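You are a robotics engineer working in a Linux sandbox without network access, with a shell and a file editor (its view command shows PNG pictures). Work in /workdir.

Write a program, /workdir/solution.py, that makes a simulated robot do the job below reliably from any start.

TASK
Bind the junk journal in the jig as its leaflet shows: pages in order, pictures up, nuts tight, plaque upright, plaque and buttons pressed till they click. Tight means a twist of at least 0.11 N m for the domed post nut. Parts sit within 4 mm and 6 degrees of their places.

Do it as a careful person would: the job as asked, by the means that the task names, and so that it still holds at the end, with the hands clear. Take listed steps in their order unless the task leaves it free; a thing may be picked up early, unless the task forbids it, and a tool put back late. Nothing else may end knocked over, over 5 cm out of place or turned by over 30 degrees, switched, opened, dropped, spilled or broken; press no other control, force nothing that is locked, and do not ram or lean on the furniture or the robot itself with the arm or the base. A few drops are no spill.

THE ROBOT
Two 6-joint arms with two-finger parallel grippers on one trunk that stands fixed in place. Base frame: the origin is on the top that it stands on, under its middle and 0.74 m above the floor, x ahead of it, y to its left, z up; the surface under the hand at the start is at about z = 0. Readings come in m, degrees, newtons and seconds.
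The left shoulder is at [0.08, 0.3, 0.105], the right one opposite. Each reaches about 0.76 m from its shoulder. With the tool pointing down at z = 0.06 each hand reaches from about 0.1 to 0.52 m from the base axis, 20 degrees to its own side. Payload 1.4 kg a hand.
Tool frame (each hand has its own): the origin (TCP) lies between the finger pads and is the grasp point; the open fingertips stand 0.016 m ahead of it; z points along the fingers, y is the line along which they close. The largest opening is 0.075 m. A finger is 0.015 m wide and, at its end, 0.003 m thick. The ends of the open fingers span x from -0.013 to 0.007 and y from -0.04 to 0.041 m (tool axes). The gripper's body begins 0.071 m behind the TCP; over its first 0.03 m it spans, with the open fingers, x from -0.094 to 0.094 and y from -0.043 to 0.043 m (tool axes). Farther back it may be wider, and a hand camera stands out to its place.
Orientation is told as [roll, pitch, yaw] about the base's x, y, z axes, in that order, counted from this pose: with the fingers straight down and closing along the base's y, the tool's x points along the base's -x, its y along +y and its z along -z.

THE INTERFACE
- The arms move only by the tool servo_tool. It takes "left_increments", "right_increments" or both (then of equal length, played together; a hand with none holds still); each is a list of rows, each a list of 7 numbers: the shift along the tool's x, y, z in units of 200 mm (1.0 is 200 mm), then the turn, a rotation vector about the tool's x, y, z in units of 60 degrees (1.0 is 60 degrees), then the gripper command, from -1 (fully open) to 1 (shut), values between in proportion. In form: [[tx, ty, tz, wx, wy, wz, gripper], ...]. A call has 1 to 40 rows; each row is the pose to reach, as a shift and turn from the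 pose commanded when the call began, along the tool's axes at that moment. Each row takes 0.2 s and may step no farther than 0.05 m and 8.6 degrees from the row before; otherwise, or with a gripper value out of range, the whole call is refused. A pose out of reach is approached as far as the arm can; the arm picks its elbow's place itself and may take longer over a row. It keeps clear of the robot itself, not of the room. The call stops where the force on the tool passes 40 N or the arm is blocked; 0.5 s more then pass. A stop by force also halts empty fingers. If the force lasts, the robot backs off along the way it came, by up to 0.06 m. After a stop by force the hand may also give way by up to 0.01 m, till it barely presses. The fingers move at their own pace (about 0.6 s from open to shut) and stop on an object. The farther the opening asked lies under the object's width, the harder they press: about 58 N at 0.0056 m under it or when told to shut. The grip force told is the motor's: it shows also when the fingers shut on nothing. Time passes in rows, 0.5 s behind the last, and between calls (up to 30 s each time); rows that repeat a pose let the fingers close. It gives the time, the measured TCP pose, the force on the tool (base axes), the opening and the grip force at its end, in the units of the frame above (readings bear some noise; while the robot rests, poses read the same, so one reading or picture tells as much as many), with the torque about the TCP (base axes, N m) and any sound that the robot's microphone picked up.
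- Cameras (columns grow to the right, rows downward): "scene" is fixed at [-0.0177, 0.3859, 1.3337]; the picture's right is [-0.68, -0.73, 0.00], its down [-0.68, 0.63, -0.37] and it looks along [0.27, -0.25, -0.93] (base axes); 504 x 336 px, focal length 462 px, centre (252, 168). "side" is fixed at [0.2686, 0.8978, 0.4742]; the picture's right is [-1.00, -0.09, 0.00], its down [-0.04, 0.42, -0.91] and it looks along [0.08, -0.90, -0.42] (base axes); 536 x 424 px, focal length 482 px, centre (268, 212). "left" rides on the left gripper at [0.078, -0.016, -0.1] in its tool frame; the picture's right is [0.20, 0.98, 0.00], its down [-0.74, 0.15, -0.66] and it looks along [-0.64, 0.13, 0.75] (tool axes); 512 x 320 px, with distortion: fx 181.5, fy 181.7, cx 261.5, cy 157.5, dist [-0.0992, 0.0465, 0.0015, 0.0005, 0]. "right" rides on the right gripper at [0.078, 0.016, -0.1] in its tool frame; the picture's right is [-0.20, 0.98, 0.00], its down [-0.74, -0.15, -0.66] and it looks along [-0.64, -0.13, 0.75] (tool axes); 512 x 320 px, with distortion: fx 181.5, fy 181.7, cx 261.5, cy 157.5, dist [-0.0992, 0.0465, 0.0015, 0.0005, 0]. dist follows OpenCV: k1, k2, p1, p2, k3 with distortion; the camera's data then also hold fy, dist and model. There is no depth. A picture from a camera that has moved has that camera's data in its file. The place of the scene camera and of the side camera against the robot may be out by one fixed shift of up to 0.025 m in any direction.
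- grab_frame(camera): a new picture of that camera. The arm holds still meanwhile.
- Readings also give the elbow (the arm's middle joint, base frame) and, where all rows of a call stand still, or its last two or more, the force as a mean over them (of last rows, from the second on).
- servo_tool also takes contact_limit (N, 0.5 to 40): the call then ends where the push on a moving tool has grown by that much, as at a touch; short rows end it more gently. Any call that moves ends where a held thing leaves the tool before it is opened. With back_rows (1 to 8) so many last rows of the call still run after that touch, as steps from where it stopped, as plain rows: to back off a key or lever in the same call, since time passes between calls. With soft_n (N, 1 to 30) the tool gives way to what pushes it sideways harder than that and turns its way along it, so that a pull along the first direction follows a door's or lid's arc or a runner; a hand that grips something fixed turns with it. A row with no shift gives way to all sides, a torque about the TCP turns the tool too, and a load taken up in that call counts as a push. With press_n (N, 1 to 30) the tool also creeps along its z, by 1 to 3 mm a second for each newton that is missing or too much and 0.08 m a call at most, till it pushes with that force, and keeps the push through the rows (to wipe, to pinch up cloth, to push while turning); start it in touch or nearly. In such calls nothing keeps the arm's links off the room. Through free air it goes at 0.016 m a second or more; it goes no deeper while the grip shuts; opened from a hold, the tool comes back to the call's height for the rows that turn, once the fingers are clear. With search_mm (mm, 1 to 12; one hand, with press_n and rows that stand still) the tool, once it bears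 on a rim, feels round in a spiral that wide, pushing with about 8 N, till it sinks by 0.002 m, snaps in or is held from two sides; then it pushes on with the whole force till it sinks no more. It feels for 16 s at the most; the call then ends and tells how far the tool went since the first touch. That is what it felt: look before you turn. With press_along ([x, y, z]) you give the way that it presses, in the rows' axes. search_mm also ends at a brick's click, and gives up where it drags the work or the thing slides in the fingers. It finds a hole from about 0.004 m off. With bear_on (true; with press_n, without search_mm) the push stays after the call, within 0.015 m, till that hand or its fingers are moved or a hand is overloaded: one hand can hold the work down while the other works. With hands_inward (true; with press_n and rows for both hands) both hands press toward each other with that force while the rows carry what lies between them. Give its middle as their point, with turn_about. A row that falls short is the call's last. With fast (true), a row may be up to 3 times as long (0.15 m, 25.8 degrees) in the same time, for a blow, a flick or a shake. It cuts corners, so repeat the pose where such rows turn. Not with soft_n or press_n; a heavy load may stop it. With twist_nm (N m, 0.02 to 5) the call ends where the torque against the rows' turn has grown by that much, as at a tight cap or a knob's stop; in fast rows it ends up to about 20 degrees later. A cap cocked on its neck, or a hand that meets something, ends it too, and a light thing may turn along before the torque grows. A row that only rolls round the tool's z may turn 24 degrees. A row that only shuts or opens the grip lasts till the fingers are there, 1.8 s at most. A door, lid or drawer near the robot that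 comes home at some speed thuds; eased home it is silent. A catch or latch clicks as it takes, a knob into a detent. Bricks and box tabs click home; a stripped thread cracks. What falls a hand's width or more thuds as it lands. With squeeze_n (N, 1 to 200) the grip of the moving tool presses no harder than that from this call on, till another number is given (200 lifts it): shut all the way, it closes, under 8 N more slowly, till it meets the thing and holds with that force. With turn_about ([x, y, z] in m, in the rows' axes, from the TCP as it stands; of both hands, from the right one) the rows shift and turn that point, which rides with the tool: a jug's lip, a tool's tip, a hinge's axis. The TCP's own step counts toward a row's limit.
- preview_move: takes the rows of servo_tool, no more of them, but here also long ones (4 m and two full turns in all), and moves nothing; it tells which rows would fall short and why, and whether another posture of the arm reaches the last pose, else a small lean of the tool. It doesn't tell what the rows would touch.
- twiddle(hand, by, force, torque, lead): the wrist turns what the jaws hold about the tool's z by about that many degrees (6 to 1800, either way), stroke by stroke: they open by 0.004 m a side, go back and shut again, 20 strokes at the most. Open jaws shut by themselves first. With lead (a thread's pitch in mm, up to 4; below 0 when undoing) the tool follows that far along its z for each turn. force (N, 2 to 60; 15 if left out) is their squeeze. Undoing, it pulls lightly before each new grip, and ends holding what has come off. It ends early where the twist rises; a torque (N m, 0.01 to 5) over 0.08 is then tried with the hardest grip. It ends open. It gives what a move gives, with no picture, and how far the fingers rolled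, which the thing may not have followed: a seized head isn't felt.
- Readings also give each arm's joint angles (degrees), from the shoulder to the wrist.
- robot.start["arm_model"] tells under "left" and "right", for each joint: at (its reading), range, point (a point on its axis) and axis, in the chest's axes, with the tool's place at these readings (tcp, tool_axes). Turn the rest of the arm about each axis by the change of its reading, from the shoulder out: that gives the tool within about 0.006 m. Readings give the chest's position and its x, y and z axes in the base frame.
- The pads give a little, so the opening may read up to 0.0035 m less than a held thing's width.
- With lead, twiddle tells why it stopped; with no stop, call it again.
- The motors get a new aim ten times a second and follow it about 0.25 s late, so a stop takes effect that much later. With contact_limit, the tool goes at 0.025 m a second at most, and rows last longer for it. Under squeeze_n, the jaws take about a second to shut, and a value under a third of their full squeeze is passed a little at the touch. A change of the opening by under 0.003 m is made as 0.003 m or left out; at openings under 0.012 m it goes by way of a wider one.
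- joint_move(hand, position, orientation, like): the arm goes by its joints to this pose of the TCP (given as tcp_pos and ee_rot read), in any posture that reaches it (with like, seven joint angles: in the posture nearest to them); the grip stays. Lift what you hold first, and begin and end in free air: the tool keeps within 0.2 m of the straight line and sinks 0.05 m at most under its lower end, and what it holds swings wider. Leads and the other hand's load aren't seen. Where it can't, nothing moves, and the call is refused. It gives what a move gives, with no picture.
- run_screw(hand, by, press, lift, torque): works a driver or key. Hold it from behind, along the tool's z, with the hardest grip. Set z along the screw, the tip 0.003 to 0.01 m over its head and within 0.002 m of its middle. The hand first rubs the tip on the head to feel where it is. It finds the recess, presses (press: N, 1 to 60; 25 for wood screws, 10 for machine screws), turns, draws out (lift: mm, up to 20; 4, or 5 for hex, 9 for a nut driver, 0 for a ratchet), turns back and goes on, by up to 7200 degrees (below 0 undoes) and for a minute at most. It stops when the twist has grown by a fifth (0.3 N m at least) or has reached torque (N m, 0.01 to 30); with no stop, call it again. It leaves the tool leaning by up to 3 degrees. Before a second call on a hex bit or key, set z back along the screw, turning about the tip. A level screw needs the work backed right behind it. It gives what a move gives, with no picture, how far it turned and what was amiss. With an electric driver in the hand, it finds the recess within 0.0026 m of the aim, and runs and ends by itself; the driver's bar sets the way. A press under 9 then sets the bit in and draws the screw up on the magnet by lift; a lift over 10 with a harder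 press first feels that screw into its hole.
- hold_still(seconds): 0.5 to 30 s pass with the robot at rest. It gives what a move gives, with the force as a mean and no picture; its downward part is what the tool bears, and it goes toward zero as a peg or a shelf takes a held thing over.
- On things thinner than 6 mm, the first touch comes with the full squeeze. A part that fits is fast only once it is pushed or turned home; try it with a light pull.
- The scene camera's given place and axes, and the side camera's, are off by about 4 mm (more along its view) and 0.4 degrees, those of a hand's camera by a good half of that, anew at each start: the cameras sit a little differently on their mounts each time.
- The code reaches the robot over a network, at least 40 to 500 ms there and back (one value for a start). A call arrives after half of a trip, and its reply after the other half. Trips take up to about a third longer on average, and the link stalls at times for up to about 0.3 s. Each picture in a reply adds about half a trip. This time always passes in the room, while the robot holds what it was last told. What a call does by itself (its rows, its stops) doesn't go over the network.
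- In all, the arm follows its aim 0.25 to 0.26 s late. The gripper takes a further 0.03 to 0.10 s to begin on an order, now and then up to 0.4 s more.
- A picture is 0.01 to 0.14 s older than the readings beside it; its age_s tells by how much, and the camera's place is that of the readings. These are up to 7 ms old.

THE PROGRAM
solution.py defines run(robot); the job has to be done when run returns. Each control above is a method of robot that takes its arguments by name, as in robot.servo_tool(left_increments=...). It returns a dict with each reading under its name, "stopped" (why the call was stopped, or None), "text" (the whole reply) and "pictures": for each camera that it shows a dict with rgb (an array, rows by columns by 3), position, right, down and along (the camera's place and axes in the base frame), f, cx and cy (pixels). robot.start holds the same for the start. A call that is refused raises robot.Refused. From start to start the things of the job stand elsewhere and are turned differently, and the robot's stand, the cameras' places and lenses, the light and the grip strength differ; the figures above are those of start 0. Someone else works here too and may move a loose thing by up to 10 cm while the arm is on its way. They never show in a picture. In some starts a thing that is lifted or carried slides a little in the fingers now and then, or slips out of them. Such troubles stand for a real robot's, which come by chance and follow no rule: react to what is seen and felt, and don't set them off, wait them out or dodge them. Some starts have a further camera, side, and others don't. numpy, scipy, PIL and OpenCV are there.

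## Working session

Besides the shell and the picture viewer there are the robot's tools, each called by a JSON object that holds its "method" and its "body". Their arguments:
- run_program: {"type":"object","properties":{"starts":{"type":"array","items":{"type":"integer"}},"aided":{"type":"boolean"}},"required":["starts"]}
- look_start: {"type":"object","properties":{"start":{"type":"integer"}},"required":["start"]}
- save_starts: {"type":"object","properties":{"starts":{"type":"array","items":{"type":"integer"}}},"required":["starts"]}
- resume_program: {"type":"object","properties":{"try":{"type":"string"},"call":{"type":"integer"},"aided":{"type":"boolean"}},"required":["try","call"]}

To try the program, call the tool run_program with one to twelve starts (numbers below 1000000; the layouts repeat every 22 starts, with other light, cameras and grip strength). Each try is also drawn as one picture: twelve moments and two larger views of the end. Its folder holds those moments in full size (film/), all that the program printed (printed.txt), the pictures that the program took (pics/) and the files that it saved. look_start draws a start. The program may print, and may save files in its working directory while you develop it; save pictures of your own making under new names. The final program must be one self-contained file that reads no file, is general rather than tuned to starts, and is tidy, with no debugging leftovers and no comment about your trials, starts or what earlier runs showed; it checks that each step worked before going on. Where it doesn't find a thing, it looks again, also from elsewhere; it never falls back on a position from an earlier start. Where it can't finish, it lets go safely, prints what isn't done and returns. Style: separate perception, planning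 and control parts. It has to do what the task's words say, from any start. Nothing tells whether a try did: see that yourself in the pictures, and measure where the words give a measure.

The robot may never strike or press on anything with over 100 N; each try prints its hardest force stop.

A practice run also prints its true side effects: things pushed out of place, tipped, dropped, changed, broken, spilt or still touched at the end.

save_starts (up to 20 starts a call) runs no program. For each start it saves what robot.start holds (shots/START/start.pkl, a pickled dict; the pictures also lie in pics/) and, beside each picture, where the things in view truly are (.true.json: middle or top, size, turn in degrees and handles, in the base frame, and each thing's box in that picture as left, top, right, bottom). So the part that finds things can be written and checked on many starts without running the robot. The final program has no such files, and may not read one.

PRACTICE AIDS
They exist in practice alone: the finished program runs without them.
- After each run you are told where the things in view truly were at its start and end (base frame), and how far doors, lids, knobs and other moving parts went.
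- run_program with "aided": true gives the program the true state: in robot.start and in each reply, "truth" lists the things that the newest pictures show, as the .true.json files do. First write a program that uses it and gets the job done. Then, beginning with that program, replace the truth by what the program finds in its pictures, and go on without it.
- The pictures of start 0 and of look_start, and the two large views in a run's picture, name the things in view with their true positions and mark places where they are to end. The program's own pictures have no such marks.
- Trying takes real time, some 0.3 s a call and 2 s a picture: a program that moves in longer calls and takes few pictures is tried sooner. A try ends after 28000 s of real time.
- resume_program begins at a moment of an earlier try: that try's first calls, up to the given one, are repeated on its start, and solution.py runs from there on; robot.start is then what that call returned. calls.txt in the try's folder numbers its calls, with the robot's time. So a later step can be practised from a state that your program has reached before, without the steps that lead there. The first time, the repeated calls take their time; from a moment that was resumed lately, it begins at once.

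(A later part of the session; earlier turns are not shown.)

```bash
cd /workdir; cat src/e_plans_small.py; cat src/c_things.py
```

```text
# =============================================================================
# Planning: the small parts
# =============================================================================

PART_ORDER = [("strip", POSTS.mean(0)), ("washer", POSTS[0]), ("washer", POSTS[1]), ("nut", POSTS[0]), ("nut", POSTS[1]),
              ("plaque", STUDS[0]), ("button", STUDS[1]), ("button", STUDS[2])]
TIP_DEPTHS = {"strip": 0.005, "washer": 0.0035, "nut": 0.006, "button": 0.002, "plaque": 0.0025}
LEANS = (-28, -15, -7, 0, 8, 17, 30, 45)
FINGER_ROOM = 0.012
APPROACH = 0.05
HOVER = 0.022
STUD_HEIGHT = 0.0035
THREAD_LEAD = 0.0008
STROKE_STEP = 8
TIGHT = 0.16

# How far below the pin's top each part is sent, and how far it must sink to count as being on the pin.
SINKING = {"strip": (0.011, 0.0055), "washer": (0.008, 0.0033), "nut": (0.007, 0.0016),
           "button": (0.007, 0.0016), "plaque": (0.007, 0.0016)}


def table_points(bench):
    """A grid over the table round the jig, wherever a part could lie."""
    grid = np.array(list(itertools.product(*(np.arange(low + 0.01, high - 0.01, 0.015) for low, high in SEARCH_AREA), [0.008])))
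    points = apply(bench.jig, grid)
    free = points[:, 0] > 0.07
    for T, size in ((bench.jig, JIG_SIZE), (bench.rack, RACK_SIZE)):
        free &= (np.abs(apply(inverse(T), points)[:, :2]) > size[:2] / 2 + 0.008).any(1)
    for hand in HANDS:
        free &= np.linalg.norm(points[:, :2] - arm_base(hand)[:2], axis=1) > 0.06
    return points[free]


def next_patch(bench, points):
    """The patch of these points that is most worth a look, its middle first."""
    distance = np.linalg.norm(points[:, None] - points, axis=-1)
    worth = np.exp(-0.5 * (np.linalg.norm(points - bench.jig[:3, 3] - 0.06 * Y, axis=1) / 0.2) ** 2)
    best = np.argmax(np.exp(-0.5 * (distance / 0.07) ** 2) @ worth)
    near = np.argsort(distance[best])[:(distance[best] < 0.13).sum()]
    return points[near[::len(near) // 40 + 1]]


def home_box(hand):
    """The room round an arm's foot, which it can't leave to the other arm."""
    return Box(pose(arm_base(hand)), (0.13, 0.11, 0.3))


def best_lookout(models, bench, postures, sight, seed):
    """The hand and the posture that suit a sight best; `postures` are those that the arms are in."""
    choices = []
    for hand, model in models.items():
        q, merit = viewpoints(Space(model, hand_balls(hand, 0), [*obstacles(bench), home_box(other(hand))]), sight, seed)
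        merit -= 0.2 * effort(q, postures[hand]) + norm(sight.points[0, :2] - arm_base(hand)[:2])
        choices += [(merit[k], hand, q[k]) for k in np.argsort(-merit)[:1]]
    if not choices:
        raise Trouble("no hand finds a place to look from")
    return max(choices, key=lambda choice: choice[0])[1:]


def is_round(kind):
    return PART_SIZES[kind][0] == PART_SIZES[kind][1]


def seat_of(bench, kind, spot):
    """The pose that a part has when it is home over that spot of the jig."""
    below = {"washer": ["strip"], "nut": ["strip", "washer"]}.get(kind, [])
    return bench.jig @ pose(spot + (stack_top(LEAFLET_ORDER) + sum(PART_SIZES[name][2] for name in below)) * Z)


def spins(kind):
    """The turns about its own z that leave a part as it is."""
    return pose(R=turns(2, {"strip": [0, 180], "plaque": [0]}.get(kind, np.arange(0, 360, 15))))


def part_balls(kind, T):
    """Balls that cover a part with the pose T."""
    size = np.array(PART_SIZES[kind])
    long = int(np.argmax(size))
    steps = np.linspace(-1, 1, int(size[long] / 0.021) + 1) * max(size[long] / 2 - 0.01, 0)
    return placed(T, np.array([[*(step * np.eye(3)[long] + size[2] / 2 * Z), 0.012] for step in steps]))


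def part_outline(kind):
    """Points on the edges of a part, among them those that it can stand on."""
    return np.vstack([apply(solid.T, points) for solid in part_shape(kind) for points in solid.outline(np.array([9, 9, -9]), 0.001)[0]])


def hint_box(hint):
    half = {"strip": (0.072, 0.012), "plaque": (0.013, 0.027)}.get(hint.look, (0.011, 0.011))
    return Box(level(hint.T), (*half, hint.T[2, 3] + (0.009 if hint.look == "brass" else 0.003)))


def small_obstacles(bench, near, reach=0.15, spare=0.002):
    """Boxes round the low things within a hand's reach of a point, widened by `spare`, but for a part that lies there."""
    wider = np.array([spare, spare, 0])
    boxes = [Box(bench.tray, TRAY_SIZE * [0.5, 0.5, 1] + wider), Box(bench.jig, np.array([0.105, 0.011, 0.004]) + wider),
             Box(bench.jig, (*COVER_SIZE[:2] / 2, stack_top(bench.laid))), *post_boxes(bench)]
    boxes += [Box(pose(arm_base(hand) * [1, 1, 0]), (0.037, 0.1, 0.02)) for hand in HANDS]
    boxes += [Box(part.T, np.array(PART_SIZES[part.kind]) * [0.5, 0.5, 1]) for part in bench.mounted]
    for kind, T in bench.tray_parts():
        if kind == "strip":
            boxes += [Box(level(T) @ pose(side * 0.022 * X), (0.004 + spare, 0.018, T[2, 3])) for side in (-1, 1)]
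        elif norm((T[:3, 3] - near)[:2]) > 0.008:
            boxes.append(Box(level(T), (0.009, 0.009, T[2, 3] + 0.002)))
    boxes += [hint_box(hint) for hint in bench.likely_hints() if norm((hint.T[:3, 3] - near)[:2]) > 0.011]
    return [box for box in boxes if box.gap(np.array([[*near, reach]])) < 0]


def work_space(model, bench, near, width):
    """The room for a hand that works at a point with a part of that width between its fingers."""
    leaflet = max(0.205, near[0] - bench.jig[0, 3] + 0.025)
    boxes = obstacles(bench, jig_top=LINING, floor=0.0, leaflet=leaflet) + small_obstacles(bench, near)
    return Space(model, fine_hand_balls(model.hand, width, width + FINGER_ROOM), [*boxes, home_box(other(model.hand))])


def fitness(space, tools, distance=APPROACH):
    """How well the arm can work at each tool pose, coming from `distance` behind: about 1 is well, below 0 not at all."""
    q = space.model.joints(np.stack([tools, backed(tools, distance / 3), backed(tools, distance)], 1))
    result = np.minimum((np.minimum(joint_room(q), (np.nan_to_num(q[..., 2]) - 25) / 2).min(1) - 2) / 14, 1)
    able = np.flatnonzero(result > 0)
    if len(able):
        gap = space.gaps(q[able, 0]).min(1)
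        result[able] = np.where(gap > 0.0005, result[able], -1)
        able = able[gap > 0.0005]
    if len(able):
        gap = space.gaps(q[able, 1:].reshape(-1, 6)).min(1).reshape(-1, 2)
        result[able] = np.minimum(result[able], np.where(gap > 0.0005, 0.3 + gap / [0.02, 0.03], -1).min(1))
    return result


class Grasp(NamedTuple):
    """A hold on a small part, the width between the fingers, and whether the part can go home in this hold."""
    hold: Hold
    width: float
    final: bool


def pinches(kind, stance):
    """Ways to pinch a part in that stance: the tool's poses in its frame, the widths, and how sure each pinch is."""
    size, up = PART_SIZES[kind], stance[2, :3]
    if is_round(kind):
        level_line = unit(np.cross(up, Z)) if tilt_of(stance) > 1 else X
        lines = [(turn(Z, angle) @ level_line, size[0]) for angle in range(0, 360, 15)]
    else:
        lines = [(side * np.eye(3)[axis], size[axis]) for side in (-1, 1) for axis in (0, 1) if size[axis] < 0.06]
    found, asides = [], (-0.003, 0, 0.003, *{"strip": (-0.045, 0.045), "plaque": (-0.015, 0.015)}.get(kind, ()))
    for (across, width), lean, share, aside in itertools.product(lines, LEANS, (1, 0.6, 0.2, -0.4), asides):
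        if abs(across @ up) < 0.45 and (share > 0 or size[2] > 0.005) and (lean * aside <= 0 if abs(aside) < 0.01 else width < 0.03):
            along = turn(across, -lean) @ unit(across * (across @ up) - up)
            R = np.stack([np.cross(across, along), across, along], 1)
            tip = size[2] / 2 * Z + aside * unit(np.cross(across, -up)) + share * TIP_DEPTHS[kind] * along
            sureness = share - 2.5 * np.sqrt(abs(aside)) - 5 * width - abs(across @ up)
            found.append((pose(tip - FINGER_REACH * along, R), width, sureness))
    return (np.array(column) for column in zip(*found))


def release_lift(hand, hold, width):
    """How far above its seat a part must be let go, because the fingertips reach below it."""
    tips = placed(hold, fine_hand_balls(hand, width))
    return float(np.clip(0.001 - (tips[:, 2] - tips[:, 3]).min(), 0, 0.006))


def best_seat(model, bench, kind, seat, hold, width):
    """The way round in which the arm best gets a held part home, and how well."""
    seats, lift = seat @ spins(kind), max(release_lift(model.hand, hold, width), 0.004)
    space = work_space(model, bench, seat[:3, 3], width)
    merits = fitness(space, shifted(seats, lift * Z) @ hold, POST_TOP + HOVER - seat[2, 3])
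    q = model.joints(seats @ hold)
    merits += np.minimum(joint_room(q), 0) - 0.002 * np.nan_to_num(np.abs(q[:, 5]))
    return seats[np.argmax(merits)], merits.max()


def grasp_options(model, bench, kind, stance, seat):
    """Grasps of a part in that stance, and their merits, wherever it lies: the sooner it gets home, the better."""
    options, homes = [], {}
    for T, width, sureness in zip(*pinches(kind, stance)):
        lean, home = np.degrees(np.arccos(max(-1, min(-T[2, 2], 1)))), -1
        if tilt_of(stance) < 3 and (norm(T[:2, 3]) < 1e-4 and lean < 1 if kind == "nut" else lean < 31):
            way = tuple(np.r_[T[2], () if is_round(kind) else T[:2, [1, 3]].ravel()].round(3))
            if way not in homes:
                homes[way] = best_seat(model, bench, kind, seat, T, width)[1]
            home = homes[way]
        left_over = max(lean - (45 if T[2, 0] < 0 else 28), 0)
        prospect = (1 + min(home, 0.7) if home > 0 else 0) - lean / 60 - (left_over > 20)
        options.append((sureness + prospect, Grasp(Hold(model.hand, T), width, home > 0)))
    return options


def workable(model, bench, near, places, grasps):
    """Fitness of each grasp for a part at each of the poses `places`, as an array (places, grasps)."""
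    holds, widths = np.array([grasp.hold.T for grasp in grasps]), np.array([grasp.width for grasp in grasps])
    merits = np.zeros((len(places), len(grasps)))
    for width in set(widths):
        tools = (places[:, None] @ holds[widths == width]).reshape(-1, 4, 4)
        merits[:, widths == width] = fitness(work_space(model, bench, near, width), tools).reshape(len(places), -1)
    return np.where(merits > 0, np.minimum(merits, 0.7), -np.inf)


def plan_grasp(models, bench, part, seat, failed=()):
    """The best grasp of a lying part, unlike the holds that have failed."""
    choices = []
    for hand, model in models.items():
        merits, grasps = zip(*grasp_options(model, bench, part.kind, part.T, seat))
        worn = [wear(grasp.hold, failed) for grasp in grasps]
        choices += zip(workable(model, bench, part_middle(part), part.T[None], grasps)[0] + merits - 0.7 * np.array(worn), grasps)
    merit, grasp = max(choices, key=lambda choice: choice[0])
    if merit == -np.inf:
        raise Trouble(f"no hand can take the {part.kind} where it lies")
    return grasp


def free_spots(bench, kind, near, count=10):
    """Places on the table, well apart, that have room for a part and are handy to the arms."""
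    points = table_points(bench) * [1, 1, 0]
    boxes = obstacles(bench)[1:] + small_obstacles(bench, bench.jig[:3, 3], reach=1.0)
    room = np.min([box.gap(np.c_[points, np.zeros(len(points))][:, None]) for box in boxes], 0) - max(PART_SIZES[kind]) / 2
    reach = np.min([np.abs(np.linalg.norm(points[:, :2] - arm_base(hand)[:2], axis=1) - 0.28) for hand in HANDS], 0)
    worth = 25 * np.minimum(room, 0.03) - 3 * reach - np.linalg.norm(points - near, axis=1)
    spots = []
    for k in np.argsort(-worth):
        if len(spots) < count and room[k] > 0.004 and all(norm(points[k] - spot) > 0.03 for _, spot in spots):
            spots.append((worth[k], points[k]))
    return spots


def plan_set_down(models, bench, part, grasp, seat):
    """The pose at which to let a part go on the table, upright if that can be, so that it can be taken better."""
    (hand, hold), kind, yaws = grasp.hold, part.kind, turns(2, np.arange(0, 360, 15))
    middle, outline = PART_SIZES[kind][2] / 2 * Z, part_outline(kind)

    def standing(spot, attitudes):
        return pose(spot - (attitudes @ (outline - middle).T)[:, 2].min(1)[:, None] * Z, attitudes) @ pose(-middle)

    for stance, tips in ((np.eye(3), np.arange(-20, 21, 5)), (part.T[:3, :3], np.zeros(1))):
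        later = {}
        for taker, model in models.items():
            options = sorted(grasp_options(model, bench, kind, pose(R=stance), seat), key=lambda option: option[0])
            later[taker] = list(zip(*{option[1].hold.T[:3, :3].round(2).tobytes(): option for option in options}.values()))
        best, most = None, -np.inf
        for worth, spot in free_spots(bench, kind, part.T[:3, 3]):
            rests = shifted(standing(spot, yaws @ stance), 0.004 * Z)
            outlook = np.max([(workable(models[taker], bench, spot, rests, [grasps[k] for k in top]) + np.array(merits)[top]).max(1)
                              for taker, (merits, grasps) in later.items() for top in [np.argsort(merits)[::-1][:24]]], 0)
            for tip in tips:
                places = standing(spot, yaws @ stance @ turn(hold[:3, 1], tip))
                drop = max(0.001 - Box(pose(-Z), (9, 9, 1)).gap(placed(places[0] @ hold, fine_hand_balls(hand, grasp.width))), 0)
                if drop < 0.005:
                    places = shifted(places, drop * Z)
                    merits = workable(models[hand], bench, spot, places, [grasp])[:, 0] + outlook + worth - 100 * drop - abs(tip) / 30
                    if merits.max() > most:
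                        best, most = places[np.argmax(merits)], merits.max()
        if best is not None:
            return best
    raise Trouble(f"there is no place to set the {kind} down")


def plan_put_away(space, bench, load):
    """A posture in which a hand has its load low over a free part of the table."""
    spots = table_points(bench)[::3] * [1, 1, 0]
    tools = pose(spots, Rotation.random(len(spots) * 40, random_state=0).as_matrix().reshape(40, -1, 3, 3)).reshape(-1, 4, 4)
    balls = placed(tools, space.carried)
    tools[:, 2, 3] += 0.027 - (balls[..., 2] - balls[..., 3]).min(1)
    q, height = space.model.joints(tools), placed(tools, load)[..., 2].max(1)
    for k in np.argsort(np.where(joint_room(q) > 3, height, np.inf))[:300]:
        if space.clearance(q[k, None])[0] > 0.004:
            return q[k]
    raise Trouble("there is no free place on the table")


def next_peck(missed):
    """Where, from the first aim, a hole most likely is after landings at the `missed` places."""
    grid = np.moveaxis(np.mgrid[-20:21, -20:21, 0:1][..., 0], 0, -1) * 0.00025
    chance = np.exp(-0.5 * (grid ** 2).sum(-1) / 0.0014 ** 2)
    for place in missed:
        chance *= 1 - 0.9 * np.exp(-(np.linalg.norm(grid[..., :2] - place[:2], axis=-1) / 0.0011) ** 4)
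    return grid.reshape(-1, 3)[np.argmax(ndimage.gaussian_filter(chance, 3))]


def stirring(radius, twist):
    """Small motions once round a circle and back to its middle, with turns to and fro by `twist` degrees."""
    return [*(flat_pose(radius * turn(Z, angle) @ Y, twist * np.sin(np.radians(2 * angle))) for angle in range(0, 360, 45)), pose()]


def stroke_angles(model, bench, seat, hold, width):
    """The turns of a nut, falling from the greatest to the least, through which the hand can follow it from `seat`."""
    angles = np.arange(240, -241, -STROKE_STEP)
    space = work_space(model, bench, seat[:3, 3], width)
    q = model.joints(shifted(seat @ pose(R=turns(2, angles)), 0.004 * Z) @ hold)
    able = (joint_room(q) > 6) & (space.gaps(q).min(1) > 0) | (angles == 0)
    able[1:] &= ~(np.abs(np.diff(q, axis=0)).max(1) > 20)
    stretches = ndimage.label(able)[0]
    return angles[stretches == stretches[angles == 0]]
# =============================================================================
# Perception: the things of the job
# =============================================================================

TABLE, WOOD, DARK_WOOD, BRASS = (185, 175, 158), (185, 130, 80), (80, 55, 45), (150, 110, 45)
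LEDGER, CARD, MAROON, GOLD = (190, 175, 130), (215, 205, 190), (60, 22, 28), (200, 160, 80)

JIG_SIZE = np.array([0.1628, 0.1226, 0.04])
COVER_SIZE = np.array([0.142, 0.102, 0.004])
PAGE_SIZE = np.array([0.136, 0.096, 0.001])
LINING, POST_TOP, POST_DIAMETER = 0.044, 0.071, 0.0045
POSTS = np.array([[-0.04, 0.038, 0.0], [0.04, 0.038, 0.0]])
STUDS = np.array([[0.028, -0.01, 0.0], [-0.008, -0.01, 0.0], [-0.04, -0.01, 0.0]])

SHEETS = {"ledger": LEDGER, "green": (30, 95, 55), "yellow": (200, 170, 45), "blue": (50, 70, 110),
          "purple": (75, 40, 125), "pink": (205, 140, 160), "red": (135, 25, 30), "cover": (75, 24, 34)}
LEAFLET_ORDER = ["blue", "ledger", "red", "green", "ledger", "pink", "ledger", "yellow", "purple", "ledger", "cover"]
SLOTS = ["ledger"] * 4 + ["green", "yellow", "blue", "purple", "pink", "red", "cover"]
SLOT_PITCH, SLOT_RISE, LEAN = 0.0254, 0.004, 6.0
RACK_SIZE = np.array([0.286, 0.116, 0.045])


def sheet_size(name):
    return COVER_SIZE if name == "cover" else PAGE_SIZE


def sheet_holes(name):
    return POSTS if name == "cover" else POSTS - 0.002 * Y


def sheet_solid(name, T=np.eye(4), shade=1.0):
    """A page or the front cover: x runs to its top, y to its holes, z out of its picture."""
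    kind, back = (Block, SHEETS[name]) if name == "cover" else (Card, LEDGER if name == "ledger" else CARD)
    return kind(T[:3, 3], sheet_size(name), shade * np.array(back), tuple(shade * c for c in SHEETS[name]), T[:3, :3])


def sheet_shape(name):
    """A sheet with its holes and the border that is printed on it."""
    size = sheet_size(name)
    face = size[2] / 2 * Z
    shape = [sheet_solid(name)] + [Round(hole + side * face, 0.0057, 2e-5, UNKNOWN) for hole in sheet_holes(name) for side in (-1, 1)]
    if name in ("green", "blue", "purple", "red"):
        shape.append(Frame(face, (size - 0.0054) * [1, 1, 0], UNKNOWN))
    if name == "blue":
        shape.append(Block(face, (*(size[:2] - 0.0125), 1e-5), CARD))
    return shape


def sheet_corners(name):
    return np.array(list(itertools.product((-1, 0, 1), (-1, 1), (0,)))) * sheet_size(name) / 2


def stack_top(laid):
    return LINING + sum(sheet_size(name)[2] for name in laid)


def jig_shape(laid=()):
    """The jig with the back cover, its posts, and the sheets that lie on it."""
    fences = [((0, 0.0554), (0.12, 0.0086)), ((0, -0.0554), (0.12, 0.0086)),
              ((0.0754, 0), (0.0086, 0.08)), ((-0.0754, 0), (0.0086, 0.08))]
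    top = stack_top(laid)
    shape = [Block((0, 0, JIG_SIZE[2] / 2), JIG_SIZE, WOOD), Block((0, 0, LINING - 0.002), COVER_SIZE, MAROON, LEDGER)]
    shape += [Block((*at, 0.042), (*size, 0.004), DARK_WOOD) for at, size in fences]
    shape += [post_solid(post, top) for post in POSTS]
    if laid:
        name, size = laid[-1], (*sheet_size(laid[-1])[:2], top - LINING)
        middle = (0, (POSTS - sheet_holes(name))[0, 1], (top + LINING) / 2)
        shape.append(Block(middle, size, LEDGER, SHEETS[name], edges=name == "cover"))
    if "cover" in laid:
        shape += [Block((0, -0.0111, top), (0.121, 0.0652, 1e-4), GOLD), Block((0, 0.0239, top), (0.123, 0.0048, 2e-4), CARD)]
        shape += [stud_solid(stud, top) for stud in STUDS]
    return shape


def post_solid(post, top):
    return Round(post + (POST_TOP + top) / 2 * Z, POST_DIAMETER, POST_TOP - top, BRASS)


def stud_solid(stud, top):
    return Round(stud + (top + 0.0004) * Z, 0.0093, 0.0005, (85, 62, 25))


def slot_pose(slot, lean=LEAN):
    """Where a sheet stands in the rack's frame."""
    foot = pose(((slot - 5) * SLOT_PITCH, 0, 0.006 + slot * SLOT_RISE), turn(Y, lean - 90))
    return foot @ pose(X * sheet_size(SLOTS[slot])[0] / 2)


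def upright_in(slot):
    """Where a sheet stands free of both walls of its slot."""
    return pose(0.001 * X) @ slot_pose(slot, 0.0)


def rack_shape(leans):
    """The rack with the sheets that are left in it; `leans` maps their slots to their lean."""
    wedge = Wedge((0, 0, RACK_SIZE[2] / 2), RACK_SIZE, SLOT_RISE / SLOT_PITCH, (85, 52, 38))
    return [wedge] + [sheet_solid(SLOTS[slot], slot_pose(slot, lean), 0.7) for slot, lean in leans.items()]


def find_on_table(view, shape, area, yaws, pixels):
    """The best fit of a shape that stands somewhere in the area, or None."""
    loose = freedoms((0.008, 0.008, 0.003), (0, 0, 3))
    fits = [Fit([view], shape, T, loose, behind=TABLE).search(300) for T in scan(view, shape, area, yaws, TABLE, pixels)]
    return max(fits, key=lambda fit: fit.support.sum(), default=None)


def level(T, height=0.0):
    """The pose set level at that height."""
    return flat_pose((T[0, 3], T[1, 3], height), yaw_of(T))


def locate_jig(view, bench, shift=0.003, degrees=0.7, around=()):
    """Fits the jig, given the doubt about the camera's pose."""
    loose = camera_freedoms(view, bench.jig, shift, degrees)
    fit = Fit([view], jig_shape(bench.laid), bench.jig, loose, [*bench.solids()[1:], *around], TABLE)
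    return fit.search(3000 if shift > 0.005 else 700)


def locate_rack(view, bench, shift=0.002):
    """Fits the rack, given the doubt about its place."""
    loose = np.vstack([freedoms((shift, shift, 0), (0, 0, 250 * shift)), camera_freedoms(view, bench.rack, 0.002, 0.5)])
    return Fit([view], rack_shape(bench.leans), bench.rack, loose, bench.solids()[:1], TABLE).search(1000)


def locate_in_rack(view, bench, rack, slot):
    """Fits one sheet, which may lean either way in its slot, given the rack's pose as this view shows it."""
    name, rest = SLOTS[slot], {k: lean for k, lean in bench.leans.items() if k != slot}
    loose = freedoms((0.0005, 0.0015, 0.001), (0, 4, 0), pivot=-X * sheet_size(name)[0] / 2)
    return Fit([view], [sheet_solid(name, shade=0.7)], rack @ slot_pose(slot, bench.leans[slot]), loose,
               [(rack, rack_shape(rest))]).search(500)


def locate_held(view, name, guess, pinch, slip, doubt, around=()):
    """Fits a sheet held at `pinch` (its own frame), which may have slid by `slip`; the hand's place is in `doubt`."""
    loose = freedoms((slip, slip, doubt), (400 * doubt, 400 * doubt, 700 * slip), pivot=pinch)
    return Fit([view], sheet_shape(name), guess, loose, around).search(1500 if slip > 0.002 else 600)
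```

```bash
cd /workdir; cat src/e_plans.py
```

```text
# =============================================================================
# Planning: obstacles, places to look from, and holds on the sheets
# =============================================================================

SHEET_OPENING = 0.014
STAND_OFF = 0.04
SLOT_LIFT = 0.028
HAND_GAP = 0.022


def obstacles(bench, jig_top=None, open_rack=False, without_slot=None, floor=0.022, leaflet=0.19):
    """Boxes round all that stands on the table; `floor` covers the small things that lie about."""
    x, y = bench.jig[:2, 3]
    if jig_top is None:
        jig_top = max([POST_TOP + 0.006] + [part.T[2, 3] + PART_SIZES[part.kind][2] for part in bench.mounted])
    slope = turn(Y, -55)
    boxes = [Box(pose((0, 0, floor - 1)), (5, 5, 1)),
             Box(pose((0, y - 1.565, 0)), (5, 1, 5)),
             Box(pose(), (0.05, 0.05, 0.065)),
             Box(pose((-0.1, 0, 0.5)), (0.133, 0.035, 0.5)),
             Box(pose((x + leaflet, y + 0.51, 0) + slope @ (0.17, 0, -0.05), slope), (0.17, 0.7, 0.05)),
             Box(pose((x + 0.05, y + 0.44, 0)), (0.14, 0.085, 0.05)),
             Box(pose((x, y + 0.78, 0)), (0.11, 0.19, 0.1)),
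             Box(bench.jig, (*JIG_SIZE[:2] / 2, jig_top))]
    rise = turn(Y, -np.degrees(np.arctan(SLOT_RISE / SLOT_PITCH)))
    if bench.rack is None:
        return boxes + [Box(pose((x + 0.03, y - 0.25, 0)), (0.24, 0.16, 0.19))]
    boxes.append(Box(bench.rack @ pose((0, 0, RACK_SIZE[2]), rise) @ pose(-0.05 * Z), (0.147, 0.058, 0.05)))
    if open_rack:
        boxes += [Box(bench.sheet_in(slot), sheet_size(SLOTS[slot]) / 2) for slot in bench.leans if slot != without_slot]
    elif bench.leans:
        first, last = (slot_pose(slot)[:3, 3] for slot in (min(bench.leans), max(bench.leans)))
        boxes.append(Box(bench.rack @ pose((first + last) / 2, rise), (norm(last - first) / 2 + 0.022, 0.051, 0.072)))
    return boxes


def sheet_balls(name, T):
    """Balls that cover a sheet with the pose T."""
    x, y = sheet_size(name)[:2] / 2 - 0.007
    return placed(T, np.array([(a, b, 0, 0.01) for a in np.linspace(-x, x, 7) for b in np.linspace(-y, y, 5)]))


def effort(a, b):
    """How far apart postures are, in units of about a quarter turn."""
    return np.linalg.norm((a - b) * [1, 1, 1, 0.7, 0.7, 0.5], axis=-1) / 90


def blocked(eyes, points, balls):
    """For each eye (n, 3) and point (n, k, 3): whether a ball stands between them."""
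    rays, centres = points - eyes[:, None], balls[:, :3] - eyes[:, None]
    length = np.linalg.norm(rays, axis=-1, keepdims=True)
    along = rays @ centres.transpose(0, 2, 1) / length
    inside = balls[:, 3] ** 2 - (centres ** 2).sum(-1)[:, None] + along ** 2
    return ((inside > 0) & (along > 0.03) & (along < length)).any(-1)


class Sight(NamedTuple):
    """What a camera should see, and from where: within `cone` degrees of the line `towards` from the first point."""
    points: np.ndarray
    towards: np.ndarray
    cone: float
    distances: tuple


def viewpoints(space, sight, seed, margin=0.025, count=8000):
    """Postures from which the hand's camera has about that sight, and the merit of each."""
    rng, model, points, towards = np.random.default_rng(seed), space.model, sight.points, unit(sight.towards)
    slant = rng.uniform(0, 1, count) ** 0.7 * rng.choice([1, 1, 2], count)
    tips = np.radians(np.minimum(sight.cone * slant, 100))[:, None]
    away = np.cos(tips) * towards + np.sin(tips) * unit(np.cross(towards, rng.normal(size=(count, 3))))
    distance = rng.uniform(*sight.distances, count)
    eyes = points[0] + away * distance[:, None]
    along = unit(points.mean(0) - eyes)
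    across = unit(np.cross(along, rng.normal(size=(count, 3))))
    axes = np.stack([across, np.cross(along, across), along], -1)
    cameras = pose(eyes, axes @ turns(0, -rng.uniform(-5, 30, count)) @ turns(1, rng.uniform(-40, 40, count)))
    q = model.joints(cameras @ inverse(model.mount))
    merit = np.minimum(joint_room(q), 12) / 40 - 0.5 * slant ** 2 - 0.8 * np.log(distance / sight.distances[0])
    q, cameras, merit = (part[joint_room(q) > 3] for part in (q, cameras, merit))
    local = (points - cameras[:, None, :3, 3]) @ cameras[:, :3, :3]
    seen = (np.abs(local[..., :2]) < local[..., 2:] * [1.35, 0.85]).all(-1)
    seen &= ~blocked(np.zeros((len(q), 3)), local, placed(inverse(model.mount), space.carried))
    best = np.argsort(-merit - 4 * seen.mean(1) - seen[:, 0])[:500]
    q, eyes, seen, merit = q[best], cameras[best, :3, 3], seen[best], merit[best]
    if space.other_balls is not None:
        seen &= ~blocked(eyes, np.broadcast_to(points, seen.shape + (3,)), space.other_balls)
    free = space.clearance(q) > margin
    return q[free], (merit + 4 * seen.mean(1) + seen[:, 0])[free]


def best_viewpoint(space, near, sights, shun=(), seed=0):
    """A good posture for one of the sights, near the posture `near` and unlike those in `shun`."""
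    q, merit = (np.concatenate(part) for part in zip(*(viewpoints(space, sight, seed) for sight in sights)))
    if not len(q):
        raise Trouble(f"the {space.model.hand} hand finds no place to look from")
    merit = merit - 0.25 * effort(q, near)
    if len(shun):
        merit += 2 * np.minimum(effort(q[:, None], np.array(shun)).min(1), 0.6)
    return q[np.argmax(merit)]


def jig_points(bench):
    corners = np.array(list(itertools.product((-0.5, 0, 0.5), (-0.5, 0.5), (1,)))) * JIG_SIZE
    return apply(bench.jig, np.vstack([LINING * Z, corners, POSTS + POST_TOP * Z]))


def edge_hold(point, angle, side):
    """Tool pose in a sheet's frame for a pinch at `point`; the fingers come from the direction `angle`."""
    c, s = np.cos(np.radians(angle)), np.sin(np.radians(angle))
    z, x = np.array([-c, -s, 0]), side * np.array([-s, c, 0])
    return pose((*point, 0), np.stack([x, np.cross(z, x), z], 1))


def clamped(T):
    """A measured pinch, put back into the sheet's plane, where the fingers keep it."""
    return edge_hold(T[:2, 3], np.degrees(np.arctan2(-T[1, 2], -T[0, 2])), -np.sign(T[2, 1]))


def edge_holds(name):
    """Pinches all round a sheet."""
    x, y = sheet_size(name)[:2] / 2 - 0.004
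    places = [((a, side * y), side * 90) for side in (-1, 1) for a in (-0.048, -0.025, 0, 0.025, 0.04, 0.052)]
    places += [((side * x, b), 90 - side * 90) for side in (-1, 1) for b in (-0.032, 0, 0.032)]
    return np.array([edge_hold(point, outward + slant, side)
                     for point, outward in places for slant in range(-40, 41, 10) for side in (-1, 1)])


def backed(T, distance=STAND_OFF):
    return T @ pose(-distance * Z)


def ease(space, poses, enough=0.02):
    """How well the arm takes each row of poses (n, k, 4, 4): 1 is with room to spare, below 0 is not at all."""
    q = space.model.joints(poses)
    room = np.minimum(joint_room(q), (np.nan_to_num(q[..., 2]) - 25) / 2)
    result = np.minimum((room.min(1) - 2) / 12, 1)
    result[np.abs(np.diff(np.nan_to_num(q), axis=1)).max((1, 2), initial=0) > 60] = -1
    able = result > 0
    if able.any():
        gap = space.clearance(q[able].reshape(-1, 6)).reshape(able.sum(), -1).min(1) / enough
        result[able] = np.minimum(result[able], gap) + 0.1 * np.minimum(gap, 2)
    return result


def slim(balls):
    """A hand's balls with the fingers counted as thinner, for work in which they must come near things."""
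    balls = balls.copy()
    balls[:2 * len(FINGER_BALLS), 3] -= 0.007
    return balls


class Hold(NamedTuple):
    """A hand and its tool's pose in the frame of the thing that it holds."""
    hand: str
    T: np.ndarray


def post_boxes(bench):
    return [Box(bench.jig @ pose(hole), (0.002, 0.002, POST_TOP)) for hole in POSTS]


def pick_options(model, bench, slot):
    """Ways to take a sheet from the rack: merit, hold, and where the sheet leaves to, from upright in its slot."""
    name, sheet, holds = SLOTS[slot], bench.sheet_in(slot), edge_holds(SLOTS[slot])
    boxes = obstacles(bench, jig_top=stack_top(bench.laid), open_rack=True, without_slot=slot) + post_boxes(bench)
    hand, upright = slim(hand_balls(model.hand, SHEET_OPENING)), bench.rack @ upright_in(slot)
    space, lift = Space(model, hand, boxes), pose(SLOT_LIFT * X)
    merits = ease(space, np.stack([backed(sheet @ holds), sheet @ holds], 1))
    space.carried = slim(hand_balls(model.hand, 0))
    merits = np.minimum(merits, ease(space, np.stack([upright @ holds, upright @ lift @ holds], 1), 0.008))
    exits = pose([(0.16, 0, 0), (0.12, 0.115, 0), (0.07, 0.115, 0), (0.12, -0.115, 0), (0.07, -0.115, 0)])
    halfway = pose((exits[:, :3, 3] + lift[:3, 3]) / 2)
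    options = []
    for k in np.argsort(-merits)[:min(30, (merits > 0).sum())]:
        space.carried = np.vstack([slim(hand_balls(model.hand, 0)), sheet_balls(name, inverse(holds[k])) - [0, 0, 0, 0.009]])
        out = ease(space, upright @ np.stack([halfway, exits], 1) @ holds[k], 0.008)
        if out.max() > 0:
            merit = min(merits[k], out.max() + 0.2) - norm(holds[k, :3, 3])
            options.append((merit, Hold(model.hand, holds[k]), exits[np.argmax(out)]))
    return options


def over_posts(bench, name, height, tilt):
    """Pose of a sheet with its holes on the posts' lines and its underside there at that height, in the mean."""
    R = turn(Y, tilt[1]) @ turn(X, tilt[0])
    return bench.jig @ pose(POSTS.mean(0) + height * Z, R) @ pose(sheet_size(name)[2] / 2 * Z - sheet_holes(name).mean(0))


def stagger(tilt):
    """How far each hole of a tilted sheet lies above or below their mean."""
    return abs(np.sin(np.radians(tilt[1]))) * POSTS[1, 0]


def release_height(bench, tilt):
    return max(POST_TOP - 0.007, stack_top(bench.laid) + 0.012) - stagger(tilt)


def lay_options(model, bench, name):
    """Ways to bring a sheet onto the posts: merit, hold, and the sheet's tilt about x and y."""
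    x, y = sheet_size(name)[:2] / 2 - 0.004
    ways = [((along - 0.004 * side + 0.008 * np.sin(np.radians(angle - 90)), y), angle, side)
            for along in (0, 0.012) for angle in range(50, 146, 5) for side in (-1, 1)]
    ways += [((0.059, y), angle, 1) for angle in range(90, 126, 5)]
    holds = np.array([edge_hold(*way) for way in ways])
    space = Space(model, slim(hand_balls(model.hand, SHEET_OPENING)), obstacles(bench, jig_top=stack_top(bench.laid)) + post_boxes(bench))
    options = []
    for pitch in (0.0, 2.5, 5.0):
        spare = release_height(bench, (0, pitch)) - x * np.sin(np.radians(pitch)) - stack_top(bench.laid) - 0.001
        tilt = (min(10.0, np.degrees(spare / (y + 0.042))), pitch)
        low, high = (over_posts(bench, name, z, tilt) @ holds for z in (release_height(bench, tilt), POST_TOP + 0.03))
        merits = ease(space, np.stack([high, low, backed(low, 0.03)], 1), 0.008)
        merits -= pitch / 25 + 7 * np.abs(holds[:, 0, 3]) + 0.1 * np.abs(holds[:, 0, 2])
        options += [(merit, Hold(model.hand, T), tilt) for merit, T in zip(merits, holds) if merit > -0.3 and spare >= 0]
    return options


def waiting_posture(space, bench, high):
    """A posture like `high`, swung aside so far that the jig is open to view."""
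    radius = norm(space.model.tool(high)[:2, 3] - arm_base(space.model.hand)[:2])
    q = high + np.outer([1, -1], np.eye(6)[0]) * np.degrees(0.16 / radius)
    outward = -MIRROR[space.model.hand] * (space.model.tool(q)[:, 1, 3] - bench.jig[1, 3])
    return q[np.argmax(np.minimum(space.clearance(q), 0.03) + 0.05 * outward)]


def plan_push(model, bench, tool):
    """Poses over and on the stack for pushing it down between the posts, with the tool turned about as it is."""
    spot = apply(bench.jig, POSTS.mean(0))
    attitudes = np.array([turn(X, steep) @ turn(Z, swing) @ tool[:3, :3]
                          for steep in (10, 20, 30, 45, 60) for swing in (-20, -10, 0, 10, 20)])
    poses = np.stack([pose(spot + height * Z, attitudes) @ pose(-FINGER_REACH * Z)
                      for height in (POST_TOP + 0.016, stack_top(bench.laid) + 0.002)], 1)
    space = Space(model, hand_balls(model.hand, 0), obstacles(bench, jig_top=0.0) + post_boxes(bench))
    merits = ease(space, poses, 0.015) - 0.3 * np.nan_to_num(effort(model.joints(poses[:, 0]), model.joints(tool)))
    return poses[np.argmax(merits)]


def hand_room(hold, others):
    """Gap between a hand on a sheet and the other hand at each of the other holds, also as they come and go."""
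    mine = np.vstack([placed(T, hand_balls(hold.hand, 0.02)) for T in (hold.T, backed(hold.T))])
    theirs = hand_balls(other(hold.hand), 0.02)
    return np.minimum(ball_gap(placed(others, theirs), mine), ball_gap(placed(backed(others), theirs), mine))


def passes_needed(hold, wanted):
    if hold.hand == wanted.hand:
        return 2
    return 1 if hand_room(hold, wanted.T) > HAND_GAP else 3


def wear(hold, failed):
    """How many of the holds that have failed are like this one."""
    return sum(old.hand == hold.hand and apart(old.T, hold.T)[1] < 35 for old in failed)


def plan_sheet(models, bench, slot, failed=()):
    """The pick and the lay that together suit a sheet best, the pick unlike those that have failed."""
    picks = sorted(((merit - 0.4 * wear(hold, failed), hold, way_out) for hand in HANDS
                    for merit, hold, way_out in pick_options(models[hand], bench, slot)), key=lambda o: -o[0])
    lays = sorted((o for hand in HANDS for o in lay_options(models[hand], bench, SLOTS[slot])), key=lambda o: -o[0])
    if not picks or not lays:
        raise Trouble(f"the {SLOTS[slot]} sheet is out of reach")
    best, most = None, -np.inf
    for pick, lay in itertools.product(picks, lays[:40]):
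        if min(pick[0], 0.9) + lay[0] - 0.15 > most:
            merit = min(pick[0], 0.9) + lay[0] - 0.15 * passes_needed(pick[1], lay[1])
            if merit > most:
                best, most = (pick[1:], lay[1:]), merit
    return best


def next_holds(name, hold, wanted):
    """Holds for the free hand that bring the sheet one pass nearer to the wanted hold."""
    passes = passes_needed(hold, wanted)
    if passes == 1:
        return wanted.T[None]
    holds = edge_holds(name)
    room = hand_room(hold, holds)
    if passes == 2:
        room = np.minimum(room, hand_room(wanted, holds))
    return holds[room >= min(room.max(), 0.045)]


def plan_pass(models, bench, name, hold, holds, near, seed=0):
    """A pose of the sheet at which the free hand can take it with one of `holds`, and that hold."""
    rng, count, boxes = np.random.default_rng(seed), 30000, obstacles(bench)
    giver, taker = hold.hand, other(hold.hand)
    middle = np.array([0.3, 0.5 * bench.jig[1, 3] - 0.03, 0.25])
    attitudes = Rotation.random(count, random_state=seed).as_matrix()
    sheets = pose(middle + rng.normal(size=(count, 3)) * [0.04, 0.05, 0.04], attitudes)
    sheets = sheets[joint_room(models[giver].joints(sheets @ hold.T)) > 8]
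    chosen = holds[rng.integers(len(holds), size=len(sheets))]
    q = {hand: models[hand].joints(np.stack([backed(sheets @ T), sheets @ T], 1))
         for hand, T in ((giver, hold.T), (taker, chosen))}
    room = np.minimum(*(joint_room(q[hand]).min(1) for hand in HANDS))
    merit = np.minimum(room, 22) / 22 - 3 * np.linalg.norm(chosen[:, :3, 3], axis=1) \
        - 0.25 * sum(effort(q[hand][:, 1], near[hand]) for hand in HANDS)
    hands = {hand: hand_balls(hand, 0.02) for hand in HANDS}
    for k in np.argsort(-np.where(room > 6, merit, -99))[:min(200, (room > 6).sum())]:
        giving = np.vstack(arm_balls(models[giver], q[giver][k, 1], hands[giver]))
        if (min(box.gap(sheet_balls(name, sheets[k])) for box in boxes) > 0.03
                and Space(models[giver], hands[giver], boxes).clearance(q[giver][k]).min() > 0.025
                and Space(models[taker], hands[taker], boxes).clearance(q[taker][k]).min() > 0.025
                and Space(models[taker], hands[taker], [], giving).clearance(q[taker][k]).min() > HAND_GAP - 0.003):
            return sheets[k], Hold(taker, chosen[k])
    raise Trouble(f"no place to pass the {name} sheet from hand to hand")
```

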